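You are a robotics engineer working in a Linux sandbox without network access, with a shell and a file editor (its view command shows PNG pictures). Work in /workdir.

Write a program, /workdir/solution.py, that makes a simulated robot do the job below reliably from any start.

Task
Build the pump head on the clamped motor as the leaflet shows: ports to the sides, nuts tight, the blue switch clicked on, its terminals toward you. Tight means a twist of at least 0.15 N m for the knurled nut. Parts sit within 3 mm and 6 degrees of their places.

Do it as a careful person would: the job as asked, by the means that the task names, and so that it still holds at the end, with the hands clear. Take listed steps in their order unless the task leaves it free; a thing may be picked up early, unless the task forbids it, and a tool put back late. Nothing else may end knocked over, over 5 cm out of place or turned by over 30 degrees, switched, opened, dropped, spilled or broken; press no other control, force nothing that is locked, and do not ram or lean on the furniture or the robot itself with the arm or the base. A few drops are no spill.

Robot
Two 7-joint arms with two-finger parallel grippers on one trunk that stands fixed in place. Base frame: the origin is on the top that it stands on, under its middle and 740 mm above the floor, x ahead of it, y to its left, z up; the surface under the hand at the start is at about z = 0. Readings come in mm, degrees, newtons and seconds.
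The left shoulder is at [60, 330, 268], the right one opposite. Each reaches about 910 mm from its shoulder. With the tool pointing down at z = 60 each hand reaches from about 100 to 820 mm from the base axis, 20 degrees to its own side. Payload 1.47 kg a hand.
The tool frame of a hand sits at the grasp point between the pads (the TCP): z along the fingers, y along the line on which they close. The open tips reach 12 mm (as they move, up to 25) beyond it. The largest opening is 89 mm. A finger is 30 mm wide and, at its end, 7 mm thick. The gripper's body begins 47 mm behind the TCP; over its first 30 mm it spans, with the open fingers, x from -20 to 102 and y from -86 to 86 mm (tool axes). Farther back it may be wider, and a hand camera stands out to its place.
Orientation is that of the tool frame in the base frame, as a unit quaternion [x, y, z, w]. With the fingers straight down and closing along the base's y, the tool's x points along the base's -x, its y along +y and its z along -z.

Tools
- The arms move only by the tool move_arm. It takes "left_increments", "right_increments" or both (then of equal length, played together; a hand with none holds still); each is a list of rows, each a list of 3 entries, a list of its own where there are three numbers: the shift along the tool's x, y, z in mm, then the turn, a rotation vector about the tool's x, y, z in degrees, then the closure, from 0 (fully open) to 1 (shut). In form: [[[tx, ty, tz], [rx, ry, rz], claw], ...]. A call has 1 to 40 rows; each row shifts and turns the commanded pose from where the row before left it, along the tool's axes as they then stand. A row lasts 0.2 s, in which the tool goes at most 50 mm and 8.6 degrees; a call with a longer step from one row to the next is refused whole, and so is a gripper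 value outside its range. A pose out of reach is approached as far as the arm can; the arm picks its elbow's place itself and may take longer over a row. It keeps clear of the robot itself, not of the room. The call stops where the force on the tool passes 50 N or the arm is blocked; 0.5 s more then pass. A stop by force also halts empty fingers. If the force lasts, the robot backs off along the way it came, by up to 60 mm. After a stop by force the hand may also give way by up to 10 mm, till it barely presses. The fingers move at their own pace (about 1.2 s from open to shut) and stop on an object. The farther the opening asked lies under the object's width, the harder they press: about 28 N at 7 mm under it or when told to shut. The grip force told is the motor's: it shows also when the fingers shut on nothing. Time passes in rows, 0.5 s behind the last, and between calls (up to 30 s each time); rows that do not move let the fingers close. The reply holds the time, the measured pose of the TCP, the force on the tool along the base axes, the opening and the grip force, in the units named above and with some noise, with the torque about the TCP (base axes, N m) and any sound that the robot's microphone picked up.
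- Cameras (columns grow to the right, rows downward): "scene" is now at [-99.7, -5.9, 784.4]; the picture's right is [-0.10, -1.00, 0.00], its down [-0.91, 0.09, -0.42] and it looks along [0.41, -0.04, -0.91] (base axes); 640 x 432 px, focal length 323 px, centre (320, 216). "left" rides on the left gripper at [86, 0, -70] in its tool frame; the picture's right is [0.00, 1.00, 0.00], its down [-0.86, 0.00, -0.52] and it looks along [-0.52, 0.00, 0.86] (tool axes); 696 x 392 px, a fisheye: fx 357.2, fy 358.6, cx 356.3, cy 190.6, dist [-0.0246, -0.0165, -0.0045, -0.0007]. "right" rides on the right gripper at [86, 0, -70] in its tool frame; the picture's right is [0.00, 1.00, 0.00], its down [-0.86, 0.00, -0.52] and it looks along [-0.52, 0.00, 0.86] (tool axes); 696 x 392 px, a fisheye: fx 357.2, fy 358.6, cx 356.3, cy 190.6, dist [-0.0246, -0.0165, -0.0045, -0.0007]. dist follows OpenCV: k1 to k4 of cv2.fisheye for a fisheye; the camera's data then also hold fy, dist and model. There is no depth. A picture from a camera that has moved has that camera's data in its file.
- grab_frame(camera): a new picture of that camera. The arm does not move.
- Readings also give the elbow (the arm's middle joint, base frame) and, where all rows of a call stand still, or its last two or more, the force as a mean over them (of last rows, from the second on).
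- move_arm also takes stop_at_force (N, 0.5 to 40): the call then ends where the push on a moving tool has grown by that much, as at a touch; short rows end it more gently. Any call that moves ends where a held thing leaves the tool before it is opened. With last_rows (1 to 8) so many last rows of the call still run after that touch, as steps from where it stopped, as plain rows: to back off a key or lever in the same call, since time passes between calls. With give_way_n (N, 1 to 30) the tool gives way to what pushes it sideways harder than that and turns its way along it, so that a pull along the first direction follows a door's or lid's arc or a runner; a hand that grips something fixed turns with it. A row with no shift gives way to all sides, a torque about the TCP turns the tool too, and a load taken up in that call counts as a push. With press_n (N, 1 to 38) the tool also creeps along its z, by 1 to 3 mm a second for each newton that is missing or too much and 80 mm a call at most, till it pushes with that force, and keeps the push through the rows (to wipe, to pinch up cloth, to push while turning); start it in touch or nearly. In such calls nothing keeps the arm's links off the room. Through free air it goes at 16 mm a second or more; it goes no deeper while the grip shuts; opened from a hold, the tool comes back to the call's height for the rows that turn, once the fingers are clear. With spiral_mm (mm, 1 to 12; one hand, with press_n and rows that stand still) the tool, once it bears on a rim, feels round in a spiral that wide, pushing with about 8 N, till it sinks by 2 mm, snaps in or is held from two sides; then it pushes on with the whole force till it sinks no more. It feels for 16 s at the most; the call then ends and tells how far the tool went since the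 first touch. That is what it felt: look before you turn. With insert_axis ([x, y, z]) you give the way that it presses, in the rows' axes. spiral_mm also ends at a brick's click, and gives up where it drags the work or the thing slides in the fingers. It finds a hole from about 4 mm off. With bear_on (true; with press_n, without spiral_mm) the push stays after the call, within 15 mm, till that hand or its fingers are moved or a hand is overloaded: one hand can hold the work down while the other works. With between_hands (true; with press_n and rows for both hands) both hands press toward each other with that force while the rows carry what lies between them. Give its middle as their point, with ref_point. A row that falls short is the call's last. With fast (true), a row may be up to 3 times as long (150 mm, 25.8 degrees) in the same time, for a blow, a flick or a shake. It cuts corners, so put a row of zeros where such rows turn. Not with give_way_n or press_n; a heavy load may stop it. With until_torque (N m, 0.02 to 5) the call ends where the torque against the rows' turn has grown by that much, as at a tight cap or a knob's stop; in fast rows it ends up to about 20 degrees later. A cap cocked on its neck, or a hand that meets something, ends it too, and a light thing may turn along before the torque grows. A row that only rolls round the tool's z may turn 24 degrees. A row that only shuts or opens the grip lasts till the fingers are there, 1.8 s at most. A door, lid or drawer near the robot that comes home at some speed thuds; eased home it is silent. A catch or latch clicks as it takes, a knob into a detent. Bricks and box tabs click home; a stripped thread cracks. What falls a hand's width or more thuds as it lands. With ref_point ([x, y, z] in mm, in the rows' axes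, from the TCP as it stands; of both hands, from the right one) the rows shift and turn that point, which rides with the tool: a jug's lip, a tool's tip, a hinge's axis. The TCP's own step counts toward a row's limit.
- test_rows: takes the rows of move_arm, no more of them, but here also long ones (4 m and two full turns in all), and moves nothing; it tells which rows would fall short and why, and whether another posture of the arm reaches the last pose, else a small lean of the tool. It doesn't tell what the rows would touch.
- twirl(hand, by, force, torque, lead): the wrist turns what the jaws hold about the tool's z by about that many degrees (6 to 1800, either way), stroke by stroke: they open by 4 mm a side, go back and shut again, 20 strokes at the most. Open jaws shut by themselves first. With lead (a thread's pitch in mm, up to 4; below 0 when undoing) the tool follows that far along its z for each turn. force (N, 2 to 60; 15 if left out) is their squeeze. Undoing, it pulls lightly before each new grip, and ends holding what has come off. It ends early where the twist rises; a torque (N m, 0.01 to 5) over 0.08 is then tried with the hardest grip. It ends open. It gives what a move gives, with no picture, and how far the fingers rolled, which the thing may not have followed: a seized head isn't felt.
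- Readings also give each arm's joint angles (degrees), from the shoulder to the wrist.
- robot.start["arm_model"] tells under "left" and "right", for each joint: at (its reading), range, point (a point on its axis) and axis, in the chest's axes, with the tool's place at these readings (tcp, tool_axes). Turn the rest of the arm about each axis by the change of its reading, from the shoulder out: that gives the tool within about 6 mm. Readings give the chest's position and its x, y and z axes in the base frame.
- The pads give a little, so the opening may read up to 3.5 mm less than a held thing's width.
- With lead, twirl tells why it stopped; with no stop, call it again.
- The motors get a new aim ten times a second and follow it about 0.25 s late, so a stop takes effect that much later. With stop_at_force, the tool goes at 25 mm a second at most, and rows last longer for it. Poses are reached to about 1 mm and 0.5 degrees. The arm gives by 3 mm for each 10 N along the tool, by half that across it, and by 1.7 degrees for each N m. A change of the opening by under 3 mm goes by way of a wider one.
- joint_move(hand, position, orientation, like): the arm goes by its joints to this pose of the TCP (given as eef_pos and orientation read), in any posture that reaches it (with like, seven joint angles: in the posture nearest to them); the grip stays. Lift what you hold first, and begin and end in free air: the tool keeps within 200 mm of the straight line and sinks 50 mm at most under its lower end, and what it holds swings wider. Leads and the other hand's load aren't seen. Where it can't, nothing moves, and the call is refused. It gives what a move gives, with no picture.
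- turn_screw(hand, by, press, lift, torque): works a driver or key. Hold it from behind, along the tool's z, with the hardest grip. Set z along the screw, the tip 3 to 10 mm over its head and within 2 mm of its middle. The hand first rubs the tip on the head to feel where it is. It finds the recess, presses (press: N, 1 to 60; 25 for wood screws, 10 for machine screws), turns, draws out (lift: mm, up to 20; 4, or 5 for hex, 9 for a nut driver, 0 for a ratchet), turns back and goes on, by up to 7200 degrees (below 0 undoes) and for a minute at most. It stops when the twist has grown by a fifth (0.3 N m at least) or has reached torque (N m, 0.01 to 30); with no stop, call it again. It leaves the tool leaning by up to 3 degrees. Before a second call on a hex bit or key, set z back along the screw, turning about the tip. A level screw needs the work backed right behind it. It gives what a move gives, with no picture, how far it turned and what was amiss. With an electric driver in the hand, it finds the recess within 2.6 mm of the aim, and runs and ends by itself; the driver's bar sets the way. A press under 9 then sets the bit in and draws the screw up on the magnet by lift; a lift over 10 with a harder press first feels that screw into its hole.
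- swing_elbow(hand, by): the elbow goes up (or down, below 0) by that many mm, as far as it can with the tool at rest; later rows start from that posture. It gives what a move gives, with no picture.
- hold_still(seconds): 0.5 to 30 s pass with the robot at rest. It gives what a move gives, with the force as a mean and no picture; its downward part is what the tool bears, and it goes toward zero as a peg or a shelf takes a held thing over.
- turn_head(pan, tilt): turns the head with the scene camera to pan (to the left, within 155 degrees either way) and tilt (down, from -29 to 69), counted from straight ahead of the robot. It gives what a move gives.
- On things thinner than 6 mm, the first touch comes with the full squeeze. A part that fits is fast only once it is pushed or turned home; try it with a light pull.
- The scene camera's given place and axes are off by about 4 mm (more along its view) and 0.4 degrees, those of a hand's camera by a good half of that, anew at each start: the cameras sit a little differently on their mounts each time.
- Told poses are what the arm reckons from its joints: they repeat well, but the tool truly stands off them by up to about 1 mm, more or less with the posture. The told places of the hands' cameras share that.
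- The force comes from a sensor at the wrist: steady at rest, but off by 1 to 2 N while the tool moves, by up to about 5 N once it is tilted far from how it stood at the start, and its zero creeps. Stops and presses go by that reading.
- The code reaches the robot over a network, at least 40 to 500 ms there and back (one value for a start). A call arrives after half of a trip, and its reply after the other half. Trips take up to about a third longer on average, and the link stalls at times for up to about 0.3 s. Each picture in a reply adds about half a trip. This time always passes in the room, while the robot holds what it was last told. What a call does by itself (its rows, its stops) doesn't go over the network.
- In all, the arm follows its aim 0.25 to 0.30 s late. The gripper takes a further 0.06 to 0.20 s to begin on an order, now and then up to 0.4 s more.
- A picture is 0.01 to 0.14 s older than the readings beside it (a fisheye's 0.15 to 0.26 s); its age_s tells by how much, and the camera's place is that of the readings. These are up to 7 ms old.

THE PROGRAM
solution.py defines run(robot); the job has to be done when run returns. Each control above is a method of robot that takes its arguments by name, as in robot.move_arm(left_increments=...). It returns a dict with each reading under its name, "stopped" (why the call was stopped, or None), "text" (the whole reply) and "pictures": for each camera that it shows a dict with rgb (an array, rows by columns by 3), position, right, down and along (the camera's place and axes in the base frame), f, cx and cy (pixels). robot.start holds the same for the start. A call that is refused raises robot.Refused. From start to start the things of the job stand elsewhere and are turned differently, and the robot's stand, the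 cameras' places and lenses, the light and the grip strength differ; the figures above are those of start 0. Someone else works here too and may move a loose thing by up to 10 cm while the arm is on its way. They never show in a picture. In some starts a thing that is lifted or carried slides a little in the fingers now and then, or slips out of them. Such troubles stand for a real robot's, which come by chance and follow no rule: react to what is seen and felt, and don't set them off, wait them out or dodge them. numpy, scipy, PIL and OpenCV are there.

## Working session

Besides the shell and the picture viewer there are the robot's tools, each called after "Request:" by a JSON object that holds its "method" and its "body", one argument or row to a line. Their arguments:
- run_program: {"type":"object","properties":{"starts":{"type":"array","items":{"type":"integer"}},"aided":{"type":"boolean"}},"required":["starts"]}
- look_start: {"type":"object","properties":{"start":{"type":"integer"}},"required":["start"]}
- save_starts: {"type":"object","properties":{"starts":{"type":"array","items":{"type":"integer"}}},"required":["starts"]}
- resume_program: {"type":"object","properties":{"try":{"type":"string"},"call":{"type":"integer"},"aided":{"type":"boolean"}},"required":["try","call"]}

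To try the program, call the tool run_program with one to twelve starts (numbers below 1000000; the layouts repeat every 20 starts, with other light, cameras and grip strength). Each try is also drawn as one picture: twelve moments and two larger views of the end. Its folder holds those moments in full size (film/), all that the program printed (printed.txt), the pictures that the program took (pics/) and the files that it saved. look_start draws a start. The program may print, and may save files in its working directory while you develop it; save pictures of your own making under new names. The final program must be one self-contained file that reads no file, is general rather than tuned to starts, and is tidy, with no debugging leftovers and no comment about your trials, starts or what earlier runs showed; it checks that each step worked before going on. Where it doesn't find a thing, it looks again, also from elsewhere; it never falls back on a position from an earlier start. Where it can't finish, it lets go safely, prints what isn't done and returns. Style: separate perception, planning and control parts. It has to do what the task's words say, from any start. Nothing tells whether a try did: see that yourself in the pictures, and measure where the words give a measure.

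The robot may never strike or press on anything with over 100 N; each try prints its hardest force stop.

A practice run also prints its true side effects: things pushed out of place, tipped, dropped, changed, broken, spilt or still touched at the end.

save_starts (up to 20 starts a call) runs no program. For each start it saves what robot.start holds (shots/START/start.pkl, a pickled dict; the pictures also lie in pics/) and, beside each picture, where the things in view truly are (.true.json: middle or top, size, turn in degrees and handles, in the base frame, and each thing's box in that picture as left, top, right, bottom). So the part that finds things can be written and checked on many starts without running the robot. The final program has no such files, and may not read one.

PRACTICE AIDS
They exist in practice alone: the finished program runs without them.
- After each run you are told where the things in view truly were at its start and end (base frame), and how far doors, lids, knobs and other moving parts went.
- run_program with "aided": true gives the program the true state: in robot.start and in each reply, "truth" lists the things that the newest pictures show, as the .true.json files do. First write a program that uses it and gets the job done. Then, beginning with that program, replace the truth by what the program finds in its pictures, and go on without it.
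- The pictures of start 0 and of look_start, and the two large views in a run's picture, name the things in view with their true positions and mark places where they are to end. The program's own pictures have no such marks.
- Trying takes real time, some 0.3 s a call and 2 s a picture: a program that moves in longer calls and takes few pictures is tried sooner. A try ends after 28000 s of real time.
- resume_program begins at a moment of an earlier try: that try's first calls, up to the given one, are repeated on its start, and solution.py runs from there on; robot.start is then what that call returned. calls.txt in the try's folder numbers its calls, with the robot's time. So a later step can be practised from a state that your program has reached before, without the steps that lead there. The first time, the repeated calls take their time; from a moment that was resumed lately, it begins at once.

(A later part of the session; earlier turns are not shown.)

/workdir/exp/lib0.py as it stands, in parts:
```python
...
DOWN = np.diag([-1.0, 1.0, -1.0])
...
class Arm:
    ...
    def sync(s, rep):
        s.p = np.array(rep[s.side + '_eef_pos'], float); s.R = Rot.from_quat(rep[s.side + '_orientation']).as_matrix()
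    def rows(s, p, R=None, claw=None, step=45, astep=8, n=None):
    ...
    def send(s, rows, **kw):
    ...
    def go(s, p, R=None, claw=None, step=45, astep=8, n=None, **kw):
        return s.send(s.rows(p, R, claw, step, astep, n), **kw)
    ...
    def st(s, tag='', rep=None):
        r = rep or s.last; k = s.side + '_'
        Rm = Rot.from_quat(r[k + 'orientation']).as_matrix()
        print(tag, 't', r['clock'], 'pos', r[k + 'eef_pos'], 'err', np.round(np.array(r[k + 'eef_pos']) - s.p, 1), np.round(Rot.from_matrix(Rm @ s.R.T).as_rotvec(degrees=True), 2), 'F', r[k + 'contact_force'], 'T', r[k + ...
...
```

View /workdir/tmp/a.png

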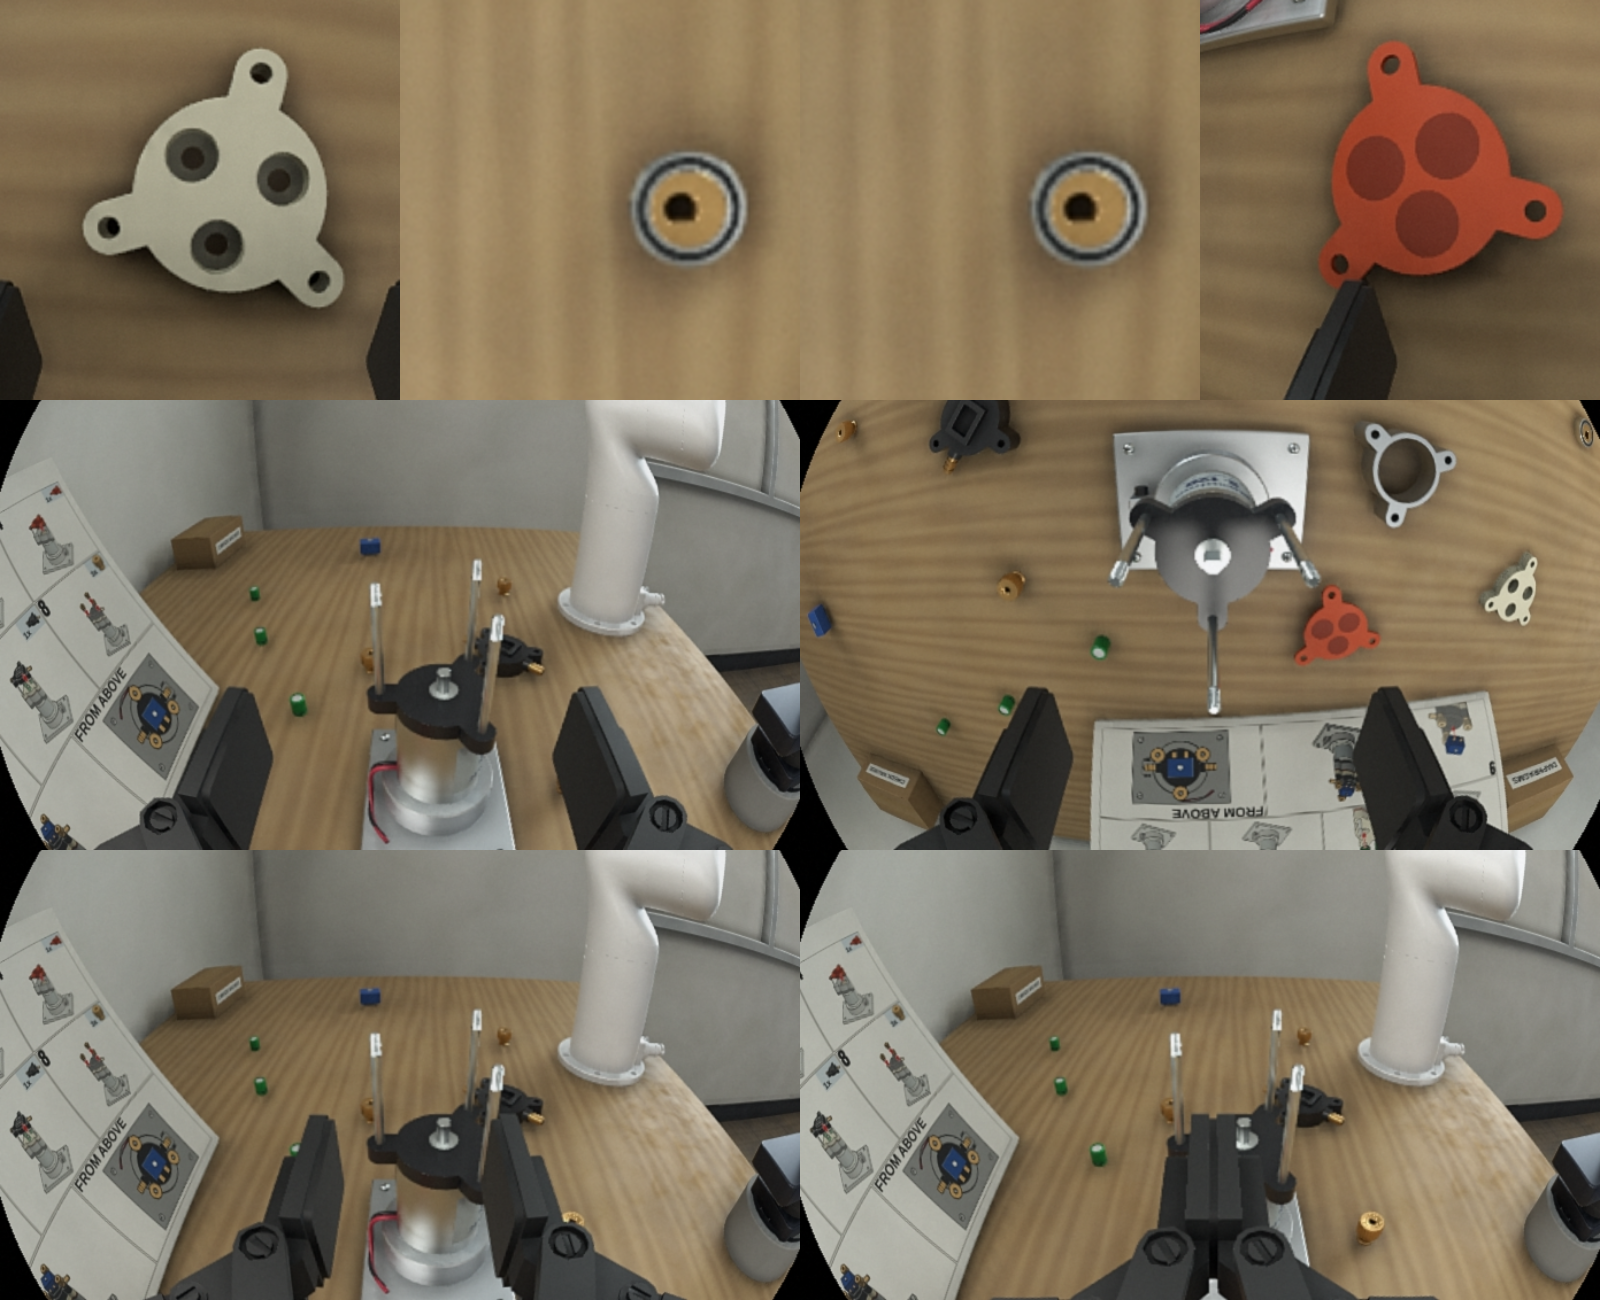

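```bash
cd /workdir; cat > tools/geo.py <<'E'
import numpy as np, cv2, pickle
from scipy.spatial.transform import Rotation as Rot
from scipy.optimize import least_squares
from scipy.ndimage import map_coordinates
def Rz(a):
    a=np.radians(a); c,s=np.cos(a),np.sin(a); return np.array([[c,-s,0],[s,c,0],[0,0,1.]])
class View:
    def __init__(s,pic):
        s.pic=pic; s.rgb=pic['rgb']; s.p0=np.array(pic['position'],float)
        M=np.array([pic['right'],pic['down'],pic['along']]).T; u,_,vt=np.linalg.svd(M); s.R0=u@vt
        s.f=np.array([pic['f'],pic.get('fy',pic['f'])]); s.c=np.array([pic['cx'],pic['cy']]); s.k=pic.get('dist')
        s.mount(np.zeros(6)); s.im=cv2.GaussianBlur(s.rgb.astype(np.float32),(0,0),0.7)
    def mount(s,m):
        s.p=s.p0+s.R0@m[:3]; s.R=s.R0@Rot.from_rotvec(m[3:],degrees=True).as_matrix()
    def proj(s,P):
        q=(np.asarray(P,float)-s.p)@s.R
        if s.k is None: return q[...,:2]/q[...,2:]*s.f+s.c
        r=np.hypot(q[...,0],q[...,1])+1e-9; t=np.arctan2(r,q[...,2]); t2=t*t; k=s.k
        td=t*(1+t2*(k[0]+t2*(k[1]+t2*(k[2]+t2*k[3]))))
        return q[...,:2]*(td/r)[...,None]*s.f+s.c
    def ray(s,uv):
        x=(np.asarray(uv,float)-s.c)/s.f
        if s.k is None: d=np.concatenate([x,np.ones_like(x[...,:1])],-1)
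        else:
            td=np.linalg.norm(x,axis=-1)+1e-12; t=td.copy(); k=s.k
            for _ in range(8):
                t2=t*t; t=td/(1+t2*(k[0]+t2*(k[1]+t2*(k[2]+t2*k[3]))))
            d=np.concatenate([x*(np.sin(t)/td)[...,None],np.cos(t)[...,None]],-1)
        d=d@s.R.T; return d/np.linalg.norm(d,axis=-1,keepdims=True)
    def onz(s,uv,z):
        d=s.ray(uv); return s.p+d*((z-s.p[2])/d[...,2])[...,None]
    def ortho(s,c,z,half,res,yaw=0):
        g=np.arange(-half,half+1e-6,res); X,Y=np.meshgrid(g,-g)
        P=np.stack([X,Y,0*X],-1)@Rz(yaw).T+[c[0],c[1],z]; uv=s.proj(P).astype(np.float32)
        return cv2.remap(s.rgb,uv[...,0],uv[...,1],cv2.INTER_CUBIC)
def tri(views,uvs):
    A=np.zeros((3,3));b=np.zeros(3)
    for v,uv in zip(views,uvs):
        d=v.ray(uv);M=np.eye(3)-np.outer(d,d);A+=M;b+=M@v.p
    return np.linalg.solve(A,b)
def arc(c,r,z,a0=0,a1=360,n=24):
    a=np.radians(a0+(a1-a0)*(np.arange(n)+.5)/n)
    return np.c_[c[0]+r*np.cos(a),c[1]+r*np.sin(a),np.full(n,z),-np.sin(a),np.cos(a),np.zeros(n)]
def seg(a,b,n=10):
    a=np.array(a,float);b=np.array(b,float);t=((np.arange(n)+.5)/n)[:,None];d=(b-a)/np.linalg.norm(b-a)
    return np.c_[a+t*(b-a),np.tile(d,(n,1))]
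def rect(w,h,z,n=10,c=(0,0)):
    p=[(c[0]+w,c[1]-h,z),(c[0]+w,c[1]+h,z),(c[0]-w,c[1]+h,z),(c[0]-w,c[1]-h,z)]
    return np.vstack([seg(p[i],p[(i+1)%4],n) for i in range(4)])
def place(E,x,y,yaw,z=0):
    R=Rz(yaw); return np.c_[E[:,:3]@R.T+[x,y,z],E[:,3:]@R.T]
def trefoil(z,rb=28,R=35,re=7,hole=None):
    a=np.degrees(np.arcsin(re/rb))+2; x0=np.sqrt(rb*rb-re*re)+1
    one=[arc((0,0),rb,z,a,120-a,16),seg((x0,-re,z),(R,-re,z),3),arc((R,0),re,z,-90,90,10),seg((R,re,z),(x0,re,z),3)]
    if hole: one.append(arc((R,0),hole,z,n=12))
    one=np.vstack(one); return np.vstack([place(one,0,0,120*k) for k in range(3)])
def measure(v,E,rad):
    uv=v.proj(E[:,:3]); t=v.proj(E[:,:3]+.1*E[:,3:])-uv; t/=np.linalg.norm(t,axis=1,keepdims=True)+1e-9; n=np.c_[t[:,1],-t[:,0]]
    s=np.arange(-rad-1,rad+1.01,.5); Q=(uv[:,None]+s[None,:,None]*n[:,None]).astype(np.float32)
    pr=np.stack([map_coordinates(v.im[...,c],[Q[...,1],Q[...,0]],order=3,mode='nearest') for c in range(3)],-1)
    g=np.linalg.norm(pr[:,2:]-pr[:,:-2],axis=2); s=s[1:-1]
    pk=(g[:,1:-1]>=g[:,2:])&(g[:,1:-1]>g[:,:-2]); sc=g[:,1:-1]*pk*np.exp(-.5*(s[1:-1]/rad)**2); i=sc.argmax(1)+1; r=np.arange(len(E))
    a,b,c=g[r,i-1],g[r,i],g[r,i+1]; off=s[i]+.5*np.clip(.5*(a-c)/(a-2*b+c-1e-9),-.5,.5)
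    h,w=v.rgb.shape[:2]; ok=(sc.max(1)>4)&(uv[:,0]>4)&(uv[:,1]>4)&(uv[:,0]<w-4)&(uv[:,1]<h-4)
    return uv+off[:,None]*n,n,ok*np.minimum(1,b/25)
def fit(views,model,P,free,rads=(8,5,3,2,1.5),mount=None,verbose=True):
    P=dict(P); fm=mount is None; m=np.zeros(6) if fm else np.array(mount)
    for rad in rads:
        for v in views: v.mount(m)
        M=[measure(v,model(P,v),rad) for v in views]
        def res(x):
            Q=dict(P);Q.update(zip(free,x)); mm=x[len(free):] if fm else m; out=[]
            for v,(q,n,w) in zip(views,M):
                v.mount(mm); out.append(((v.proj(model(Q,v)[:,:3])-q)*n).sum(1)*w)
            if fm: out.append(mm/np.array([2,2,2,.25,.25,.25])*.3)
            return np.concatenate(out)
        x0=np.r_[[P[k] for k in free],m if fm else []]
        r=least_squares(res,x0,loss='cauchy',f_scale=max(.3,rad/5)); P.update(zip(free,r.x))
        if fm: m=r.x[len(free):]
    for v in views: v.mount(m)
    if verbose: print({k:round(float(P[k]),2) for k in free},np.round(m,2),'mad',np.median(abs(r.fun[r.fun!=0])).round(3))
    return P,m
def overlay(v,E,S=400,pad=15):
    uv=v.proj(E[:,:3]); lo=uv.min(0)-pad;hi=uv.max(0)+pad;c=(lo+hi)/2;w=(hi-lo).max();k=S/w
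    A=np.array([[k,0,S/2-k*c[0]],[0,k,S/2-k*c[1]]]); im=cv2.warpAffine(v.rgb[...,::-1],A,(S,S),flags=cv2.INTER_CUBIC)
    for p in uv@A[:,:2].T+A[:,2]: cv2.circle(im,(int(p[0]*16),int(p[1]*16)),16,(0,255,255),-1,cv2.LINE_AA,4)
    return im
def sheet(ims,cols,fn='tmp/a.png'):
    ims=list(ims)
    while len(ims)%cols: ims.append(0*ims[0])
    cv2.imwrite(fn,np.vstack([np.hstack(ims[i:i+cols]) for i in range(0,len(ims),cols)]))
E
cat > tmp/f1.py <<'E'
import sys; sys.path.insert(0,'tools')
from geo import *
o=pickle.load(open('runs/005_start3/closeups.pkl','rb'))
V=[View(p) for t,p,r in o[:12]]
def model(P,v):
    E=np.vstack([trefoil(P['zf'],P['rb'],P['R'],P['re']),arc((0,0),P['rc'],P['zc']),rect(P['w'],P['h'],P['zp'],20)])
    return place(E,P['x'],P['y'],P['yaw'])
P=dict(x=300,y=-48,yaw=0,zf=92,rb=28,R=35,re=7,rc=8.3,zc=95,w=50,h=65,zp=8)
P,m=fit(V,model,P,['x','y','yaw','zf','zc','zp'],rads=(15,10,6),mount=np.zeros(6))
P,m=fit(V,model,P,list(P),rads=(6,4,3,2,1.5))
for v in V: fit([v],model,P,['x','y','yaw'],rads=(2,1.5),mount=m)
sheet([overlay(v,model(P,v)) for v in V[:8]],4)
pickle.dump((P,m),open('tmp/cal3L.pkl','wb'))
E
time python3 tmp/f1.py
```

```text
{'x': 299.66, 'y': -49.59, 'yaw': -0.03, 'zf': 101.77, 'zc': 106.92, 'zp': 7.51} [0. 0. 0. 0. 0. 0.] mad 1.19
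{'x': 300.24, 'y': -49.64, 'yaw': -0.12, 'zf': 103.5, 'rb': 27.07, 'R': 35.17, 're': 7.49, 'rc': 8.17, 'zc': 105.76, 'w': 49.74, 'h': 64.78, 'zp': 7.75} [-0.01  0.03 -1.02  0.09 -0.28  0.22] mad 0.193
{'x': 300.11, 'y': -49.46, 'yaw': -0.07} [-0.01  0.03 -1.02  0.09 -0.28  0.22] mad 0.125
{'x': 300.3, 'y': -49.69, 'yaw': -0.23} [-0.01  0.03 -1.02  0.09 -0.28  0.22] mad 0.144
{'x': 300.28, 'y': -49.61, 'yaw': -0.26} [-0.01  0.03 -1.02  0.09 -0.28  0.22] mad 0.175
{'x': 300.22, 'y': -49.67, 'yaw': -0.08} [-0.01  0.03 -1.02  0.09 -0.28  0.22] mad 0.152
{'x': 300.36, 'y': -49.81, 'yaw': -0.12} [-0.01  0.03 -1.02  0.09 -0.28  0.22] mad 0.14
{'x': 300.23, 'y': -49.68, 'yaw': -0.17} [-0.01  0.03 -1.02  0.09 -0.28  0.22] mad 0.127
{'x': 300.35, 'y': -49.54, 'yaw': -0.08} [-0.01  0.03 -1.02  0.09 -0.28  0.22] mad 0.182
{'x': 300.47, 'y': -49.58, 'yaw': -0.12} [-0.01  0.03 -1.02  0.09 -0.28  0.22] mad 0.132
{'x': 300.12, 'y': -49.77, 'yaw': -0.1} [-0.01  0.03 -1.02  0.09 -0.28  0.22] mad 0.112
{'x': 300.13, 'y': -49.63, 'yaw': -0.15} [-0.01  0.03 -1.02  0.09 -0.28  0.22] mad 0.148
{'x': 300.11, 'y': -49.78, 'yaw': -0.19} [-0.01  0.03 -1.02  0.09 -0.28  0.22] mad 0.144
{'x': 300.28, 'y': -49.73, 'yaw': -0.13} [-0.01  0.03 -1.02  0.09 -0.28  0.22] mad 0.165
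real	0m4.490s
user	0m6.670s
sys	0m0.168s
```

View /workdir/tmp/a.png

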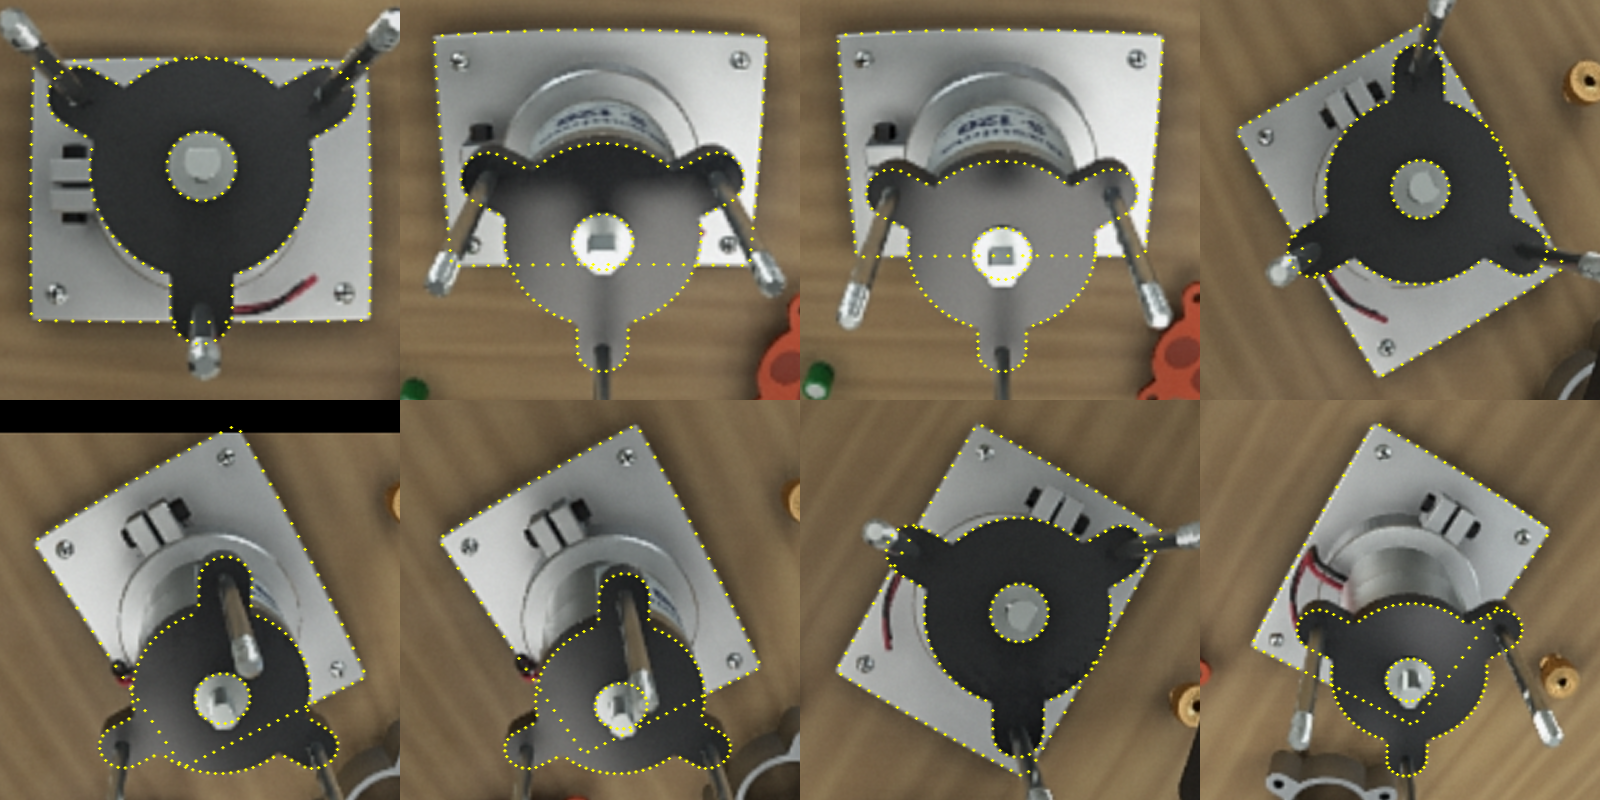

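```bash
cd /workdir; cat > tmp/f2.py <<'E'
import sys; sys.path.insert(0,'tools')
from geo import *
o=pickle.load(open('runs/005_start3/closeups.pkl','rb'));o4=pickle.load(open('runs/004_start3/closeups.pkl','rb'))
V=[View(p) for t,p,r in o];V4=[View(p) for t,p,r in o4]
PM,m=pickle.load(open('tmp/cal3L.pkl','rb'))
for v in V+V4[:19]: v.mount(m)
ims=[]
def plate(P,v):
    E=np.vstack([trefoil(P['z'],P['rb'],P['R'],P['re'],P['rh'])]+[arc(Rz(60+120*k)[:2,0]*P['Rp'],P['rp'],P['z']) for k in range(3)]+[arc(Rz(60+120*k)[:2,0]*P['Rp'],P['r2'],P['z2'],n=10) for k in range(3)])
    return place(E,P['x'],P['y'],P['yaw'])
def init(c,yaw): 
    e=Rz(yaw+90)[:2,0]; p=np.array(c)-7.75*e; print('truth',p,yaw+90); return dict(x=p[0],y=p[1],yaw=yaw+90)
P=dict(init((368,230),-165),z=12,rb=27,R=35,re=7.5,rh=3,Rp=15,rp=7.5,r2=3.5,z2=3)
P,_=fit(V[12:16],plate,P,list(P),rads=(5,3,2,1.5),mount=m); ims+=[overlay(V[13],plate(P,0))]
def dia(P,v):
    E=np.vstack([trefoil(P['z'],P['rb'],P['R'],P['re'],P['rh'])]+[arc(Rz(60+120*k)[:2,0]*P['Rp'],P['rp'],P['z']) for k in range(3)])
    return place(E,P['x'],P['y'],P['yaw'])
P=dict(init((408,46),-135),z=12,rb=27,R=35,re=7.5,rh=3,Rp=13.5,rp=9.5)
P,_=fit(V[20:22],dia,P,list(P),rads=(5,3,2,1.5),mount=m); ims+=[overlay(V[21],dia(P,0))]
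def hou(P,v):
    E=np.vstack([trefoil(P['z'],P['rb'],P['R'],P['re'],P['rh']),arc((0,0),P['ri'],P['z'])])
    return place(E,P['x'],P['y'],P['yaw'])
P=dict(init((274,82),-99),z=24,rb=27,R=35,re=7.5,rh=3,ri=23)
P,_=fit(V[22:24]+V4[6:7],hou,P,list(P),rads=(5,3,2,1.5),mount=m); ims+=[overlay(V[23],hou(P,0))]
def cam(P,v):
    a=np.degrees(np.arccos(P['fl']/P['rh']));w=P['rh']*np.sin(np.radians(a))
    E=np.vstack([arc((0,0),P[k],12) for k in ('r1','r2','r3','r4')]+[arc((P['e'],0),P['rh'],12,-90+a,270-a,14),seg((P['e']-w,-P['fl'],12),(P['e']+w,-P['fl'],12),5)])
    return place(E,P['x'],P['y'],P['yaw'])
P=dict(x=185,y=308,yaw=-179,r1=15,r2=13,r3=11,r4=10,e=2.5,rh=4.3,fl=3.2)
P,_=fit(V[16:20],cam,P,list(P),rads=(2,2,1.5),mount=m); ims+=[overlay(V[16],cam(P,0),pad=5)]
def cov(P,v):
    E=np.vstack([trefoil(P['z'],P['rb'],P['R'],P['re'],P['rh']),rect(P['w1'],P['h1'],P['z2']),rect(P['w2'],P['h2'],P['z2'])])
    return place(E,P['x'],P['y'],P['yaw'])
P=dict(init((228,-215),-41),z=18,rb=27,R=35,re=7.5,rh=3,w1=11.5,h1=15.5,w2=7.5,h2=11,z2=24)
P,mr=fit(V4[19:23],cov,P,[k for k in P if k!='R'],rads=(5,4,3,2,1.5)); ims+=[overlay(V4[20],cov(P,0)),overlay(V4[19],cov(P,0))]
def sw(P,v): return place(rect(P['w'],P['h'],P['z']),P['x'],P['y'],P['yaw'])
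P=dict(x=388.5,y=-530,yaw=99,w=13,h=17,z=24)
P,_=fit(V4[31:37],sw,P,list(P),rads=(6,4,3,2,1.5),mount=mr); ims+=[overlay(V4[32],sw(P,0),pad=30),overlay(V4[38],sw(P,0),pad=30)]
def nut(P,v): return place(np.vstack([arc((0,0),P['r'],P['z']),arc((0,0),P['r2'],P['z'],n=12)]),P['x'],P['y'],0)
P=dict(x=358,y=-208,z=21,r=10,r2=2.7)
P,_=fit(V4[23:27],nut,P,list(P),rads=(4,3,2,1.5),mount=mr); ims+=[overlay(V4[24],nut(P,0),pad=25)]
P=dict(x=491,y=-254,z=18,r=7,r2=5)
P,_=fit(V4[27:31],nut,P,list(P),rads=(3,3,2,1.5),mount=mr); ims+=[overlay(V4[28],nut(P,0),pad=25)]
# vertical section through the motor in the side view
v=V[24]
for c,z0,z1,w in (((335.2,-49.7),150,190,20),((300.2,-49.7),90,130,20)):
    X,Z=np.meshgrid(np.linspace(-w,w,400),np.linspace(z1,z0,400)); uv=v.proj(np.stack([c[0]+X,c[1]+0*X,Z],-1)).astype(np.float32)
    im=cv2.remap(v.rgb[...,::-1].copy(),uv[...,0],uv[...,1],cv2.INTER_CUBIC)
    for z in range(z0,z1,5): y=int((z1-z)*10); cv2.line(im,(0,y),(130,y),(0,255,255),1); cv2.putText(im,str(z),(0,y),0,.5,(0,255,255))
    ims.append(im)
sheet(ims,4)
E
time python3 tmp/f2.py
```

```text
truth [365.9941524  237.48592515] -75
{'x': 366.27, 'y': 237.98, 'yaw': -74.75, 'z': 11.69, 'rb': 27.16, 'R': 35.32, 're': 7.5, 'rh': 3.12, 'Rp': 15.15, 'rp': 7.45, 'r2': 3.35, 'z2': 3.95} [-0.01  0.03 -1.02  0.09 -0.28  0.22] mad 0.218
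truth [402.51992245  51.48007755] -45
{'x': 403.04, 'y': 50.92, 'yaw': -44.7, 'z': 11.68, 'rb': 27.31, 'R': 35.39, 're': 7.56, 'rh': 3.06, 'Rp': 13.13, 'rp': 9.5} [-0.01  0.03 -1.02  0.09 -0.28  0.22] mad 0.094
truth [266.34541536  83.2123671 ] -9
{'x': 267.02, 'y': 82.93, 'yaw': -9.0, 'z': 23.88, 'rb': 26.99, 'R': 35.25, 're': 7.34, 'rh': 3.17, 'ri': 23.3} [-0.01  0.03 -1.02  0.09 -0.28  0.22] mad 0.247
{'x': 185.0, 'y': 307.98, 'yaw': -170.05, 'r1': 14.43, 'r2': 12.54, 'r3': 11.62, 'r4': 11.16, 'e': 4.62, 'rh': 4.7, 'fl': 2.68} [-0.01  0.03 -1.02  0.09 -0.28  0.22] mad 0.515
truth [ 222.91554253 -220.84899925] 49
{'x': 223.99, 'y': -221.82, 'yaw': 48.54, 'z': 18.1, 'rb': 26.92, 're': 7.45, 'rh': 2.97, 'w1': 11.96, 'h1': 14.91, 'w2': 7.4, 'h2': 10.55, 'z2': 24.33} [-0.07  2.14 -0.65  0.14 -0.02  0.51] mad 0.199
{'x': 389.25, 'y': -530.43, 'yaw': 98.4, 'w': 12.81, 'h': 16.72, 'z': 25.13} [-0.07  2.14 -0.65  0.14 -0.02  0.51] mad 0.351
{'x': 358.98, 'y': -209.39, 'z': 20.79, 'r': 9.41, 'r2': 2.62} [-0.07  2.14 -0.65  0.14 -0.02  0.51] mad 0.266
{'x': 491.25, 'y': -254.64, 'z': 17.09, 'r': 5.93, 'r2': 5.95} [-0.07  2.14 -0.65  0.14 -0.02  0.51] mad 0.435/workdir/tmp/f2.py:26: RuntimeWarning: invalid value encountered in arccos
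  a=np.degrees(np.arccos(P['fl']/P['rh']));w=P['rh']*np.sin(np.radians(a))

real	0m5.613s
user	0m7.253s
sys	0m0.372s
```

View /workdir/tmp/a.png

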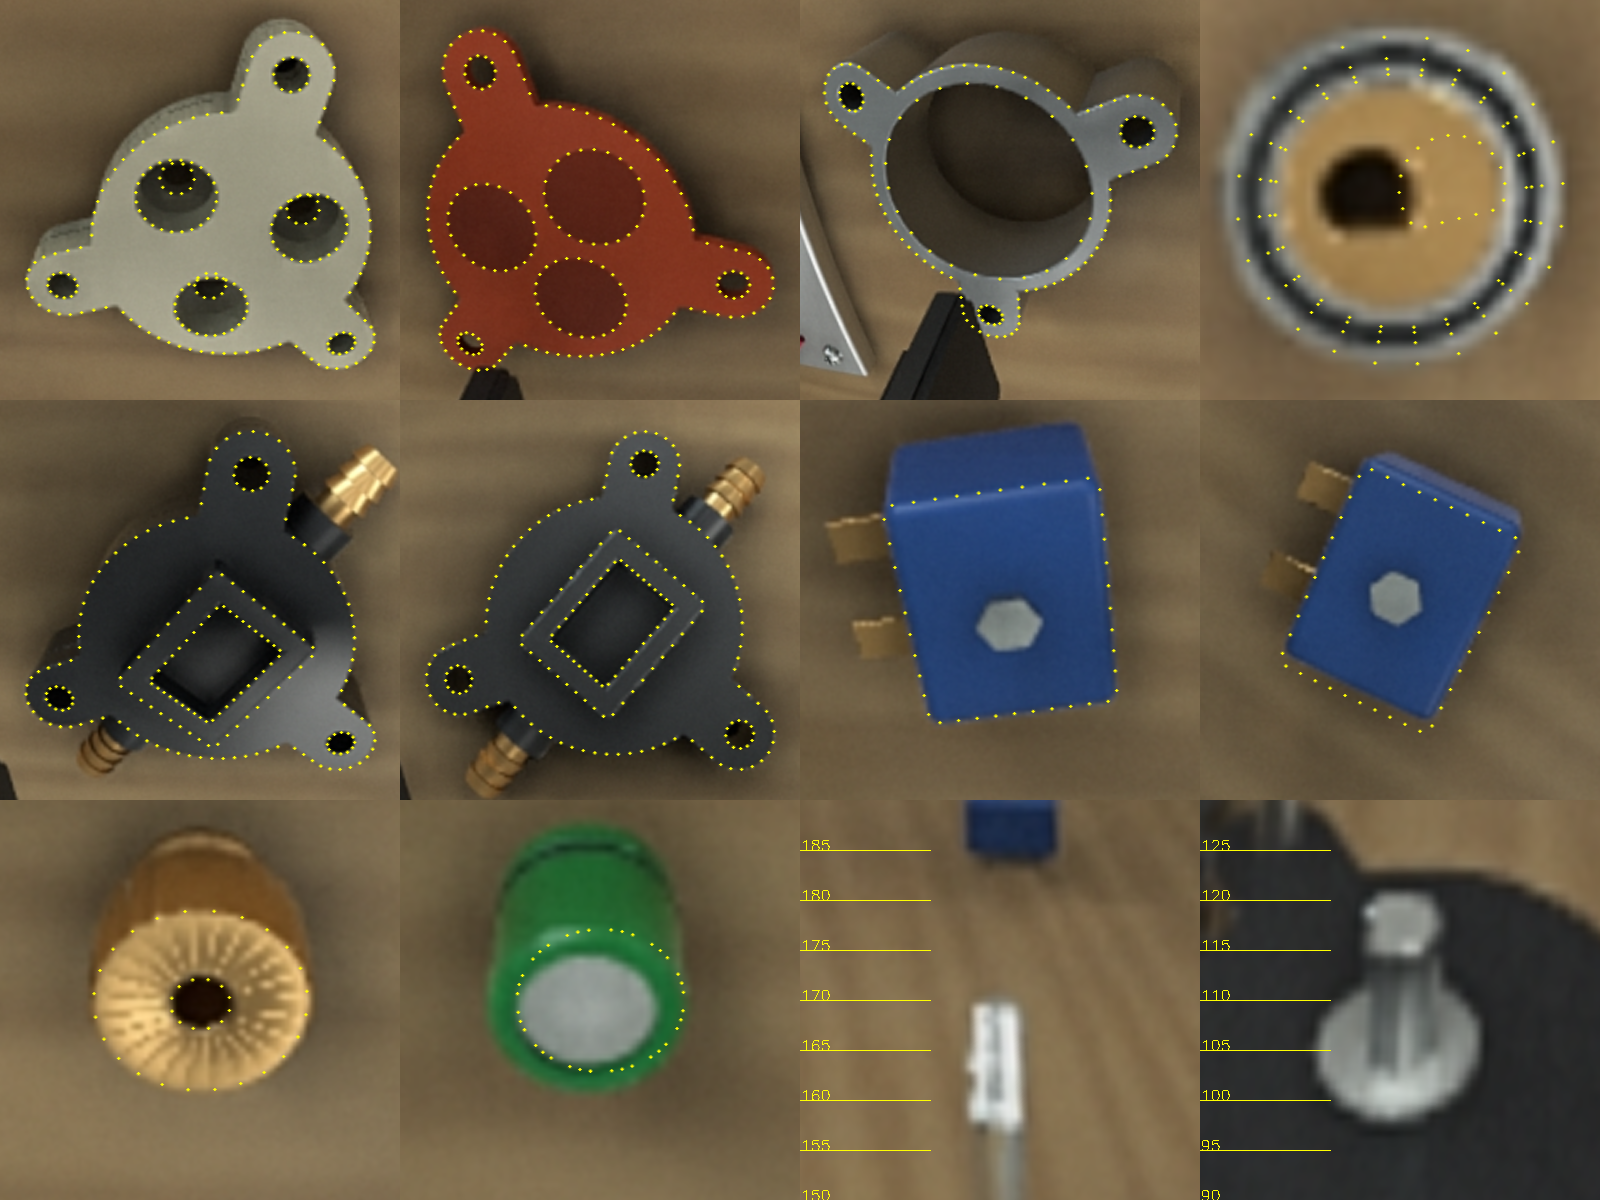

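```bash
cd /workdir
cat > exp/e4.py <<'E'
def run(robot):
    A = {'left': Arm(robot, 'left'), 'right': Arm(robot, 'right')}
    L = A['left']; Rr = A['right']
    def e(tag, rep=None):
        r = rep or L.last
        Rm = Rot.from_quat(r['left_orientation']).as_matrix()
        print(tag, r['clock'], np.round(np.array(r['left_eef_pos']) - T, 1), 'cmd', np.round(L.p - T, 2), np.round(Rot.from_matrix(Rm @ L.R.T).as_rotvec(degrees=True), 2), r['left_contact_force'])
        return np.array(r['left_eef_pos']) - T
    Rr.go([300, -400, 380])
    for T, yaw in (([300, -50, 230.], 0), ([330, 0, 240.], 90), ([300, -50, 215.], 150)):
        T = np.array(T)
        L.go(T, Rz(yaw) @ DOWN); e('arrive')
        for i in range(3): e('hold', robot.hold_still(seconds=0.5))
        L.go(L.p, n=3); d = e('still')
        for i in range(3):
            L.send(L.rows(L.p - d, n=1) + L.rows(L.p, n=2)); d = e('corr')
        e('hold', robot.hold_still(seconds=2))
        for i in range(5):
            T = T - [0, 0, 2]; L.send(L.rows(L.p - [0, 0, 2], n=2)); e('down')
        for i in range(4):
            T = T + [.2, .2, 0]; L.send(L.rows(L.p + [.2, .2, 0], n=1) + L.rows(L.p, n=1)); e('tiny')
    T = np.array([300, 330, 0.])
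    L.go([300, 200, 250], DOWN); L.go([300, 350, 40])
    for gap in (88.7, 80, 70, 54, 34, 26, 19, 14, 0):
        L.go([300, 350, 32], claw=1 - gap / 88.7, n=1); L.go(L.p, n=4)
        rep = L.go([300, 350, 5], step=1, stop_at_force=3)
        print(gap, rep['left_finger_gap'], rep['left_eef_pos'], rep['left_contact_force'])
        rep = robot.hold_still(seconds=0.5); print('   ', rep['left_eef_pos'], rep['left_contact_force'])
    print(L.last['text'])
    rep = L.go(L.p, n=10, press_n=5); print(rep['text'])
    L.sync(rep); L.go(L.p + [0, 0, 20]); L.st()
E
cat exp/lib0.py exp/e4.py > solution.py
```

```text
(no output)
```

Request:
{"method": "run_program", "body": {
  "starts": [3],
  "aided": true
}}

```text
start 3: the program ran to its end; ended at 179 s after 95 calls; force stops 0; side effects: none; picture: runs/006_start3/film.png
truly, at the start (base frame, mm): cam bearing middle [185.0, 308.0, 6.0], turned -179.0 degrees; drive housing middle [274.0, 82.0, 12.0], turned -99.0 degrees; pump diaphragm middle [408.0, 46.0, 6.0], turned -135.0 degrees; valve plate middle [368.0, 230.0, 6.0], turned -165.0 degrees; check valve middle [418.0, -141.0, 9.0], turned -48.0 degrees; check valve middle [491.0, -254.0, 9.0], turned 170.0 degrees; check valve middle [538.0, -364.0, 9.0], turned -135.0 degrees; head cover middle [228.0, -215.0, 12.0], turned -41.0 degrees; knurled nut middle [190.0, -382.0, 11.0], turned -61.0 degrees; knurled nut middle [200.0, -53.0, 11.0], turned 131.0 degrees; knurled nut middle [358.0, -208.0, 11.0], turned 15.0 degrees; pressure switch middle [389.0, -534.0, 13.0], turned 9.0 degrees; leaflet middle [595.0, 51.0, 133.0], turned -87.0 degrees
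truly, at the end (base frame, mm): cam bearing middle [185.0, 308.0, 6.0], turned -179.0 degrees; drive housing middle [274.0, 82.0, 12.0], turned -99.0 degrees; pump diaphragm middle [408.0, 46.0, 6.0], turned -135.0 degrees; valve plate middle [368.0, 230.0, 6.0], turned -165.0 degrees; check valve middle [418.0, -141.0, 9.0], turned -48.0 degrees; check valve middle [491.0, -254.0, 9.0], turned 170.0 degrees; check valve middle [538.0, -364.0, 9.0], turned -135.0 degrees; head cover middle [228.0, -215.0, 12.0], turned -41.0 degrees; knurled nut middle [190.0, -382.0, 11.0], turned -61.0 degrees; knurled nut middle [200.0, -53.0, 11.0], turned 131.0 degrees; knurled nut middle [358.0, -208.0, 11.0], turned 15.0 degrees; pressure switch middle [389.0, -534.0, 13.0], turned 9.0 degrees; diaphragms carton middle [690.0, 430.0, 40.0], turned -87.0 degrees; leaflet middle [595.0, 51.0, 133.0], turned -87.0 degrees
ool changed by as much as was asked; the commanded pose now lies on the row's line, as far along as the tool got
14 13.9 [299.5, 349.7, 25.2] [-0.6, -0.3, 0.1]
    [299.4, 349.5, 25.2] [-0.5, 0.0, 0.4]
STOPPED stopped in row 10 (left hand): the force on the tool changed by as much as was asked; the commanded pose now lies on the row's line, as far along as the tool got
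0 0.0 [300.4, 350.7, 24.3] [-0.2, 0.1, 0.8]
    [300.4, 350.6, 24.3] [-0.3, 0.2, 0.6]
clock: 173.2
left_eef_pos: [300.4, 350.7, 24.3]
left_orientation: [-0.001, 1.0, 0.0, 0.0]
left_contact_force: [-0.2, 0.1, 0.8]
left_ft_torque: [0.03, -0.01, 0.01]
left_finger_gap: 0.0
left_grasp_force: 21.5
left_joint angles: [56.1, -44.6, -80.2, 168.9, -69.8, 47.6, -138.7]
left_elbow: [-8.0, 524.1, 482.9]
right_eef_pos: [300.7, -400.5, 380.4]
right_orientation: [0.0, 1.0, 0.0, 0.0]
right_contact_force: [0.0, -0.1, 0.2]
right_ft_torque: [0.02, 0.01, 0.0]
right_finger_gap: 88.7
right_grasp_force: 0.1
right_joint angles: [44.4, -55.8, -29.7, 125.4, -25.1, 105.0, -160.4]
right_elbow: [-76.0, -500.0, 471.0]
left joints allow a turn about the tool's z of: [40.0, -360.0]
chest position: [0.1, -0.1, 268.0]
chest axes: [[1.0, 0.0, 0.0], [0.0, 1.0, 0.0], [0.0, 0.0, 1.0]]
head pan, tilt: [-6.1, 60.1]
stopped in row 10 (left hand): the force on the tool changed by as much as was asked; the commanded pose now lies on the row's line, as far along as the tool got
clock: 177.5
left_eef_pos: [300.5, 350.6, 24.3]
left_orientation: [-0.001, 1.0, 0.0, -0.001]
left_contact_force: [-3.0, 0.9, 7.9]
left_mean force: [-2.09, 0.51, 5.45]
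left_ft_torque: [-0.01, 0.01, 0.01]
left_finger_gap: 0.0
left_grasp_force: 21.4
left_joint angles: [56.2, -44.5, -80.2, 168.9, -69.8, 47.5, -138.7]
left_elbow: [-8.0, 524.1, 482.9]
right_eef_pos: [300.7, -400.5, 380.4]
right_orientation: [0.0, 1.0, 0.0, 0.0]
right_contact_force: [-0.1, -0.1, 0.3]
right_mean force: [-0.02, -0.01, 0.2]
right_ft_torque: [0.01, -0.01, 0.0]
right_finger_gap: 88.7
right_grasp_force: 0.0
right_joint angles: [44.4, -55.8, -29.7, 125.4, -25.1, 105.0, -160.4]
right_elbow: [-76.0, -500.0, 471.0]
left joints allow a turn about the tool's z of: [40.0, -360.0]
chest position: [0.1, -0.1, 268.0]
chest axes: [[1.0, 0.0, 0.0001], [0.0, 1.0, 0.0001], [-0.0001, -0.0001, 1.0]]
head pan, tilt: [-6.1, 60.1]
 t 178.7 pos [300.3, 350.3, 43.2] err [-0.2 -0.3 -1.1] [ 0.   -0.23  0.  ] F [-0.2, 0.0, -0.2] T [0.01, -0.03, 0.0] gap 0.0 g 21.4 q [51.8, -48.4, -73.4, 169.3, -65.1, 52.2, -141.1]
```

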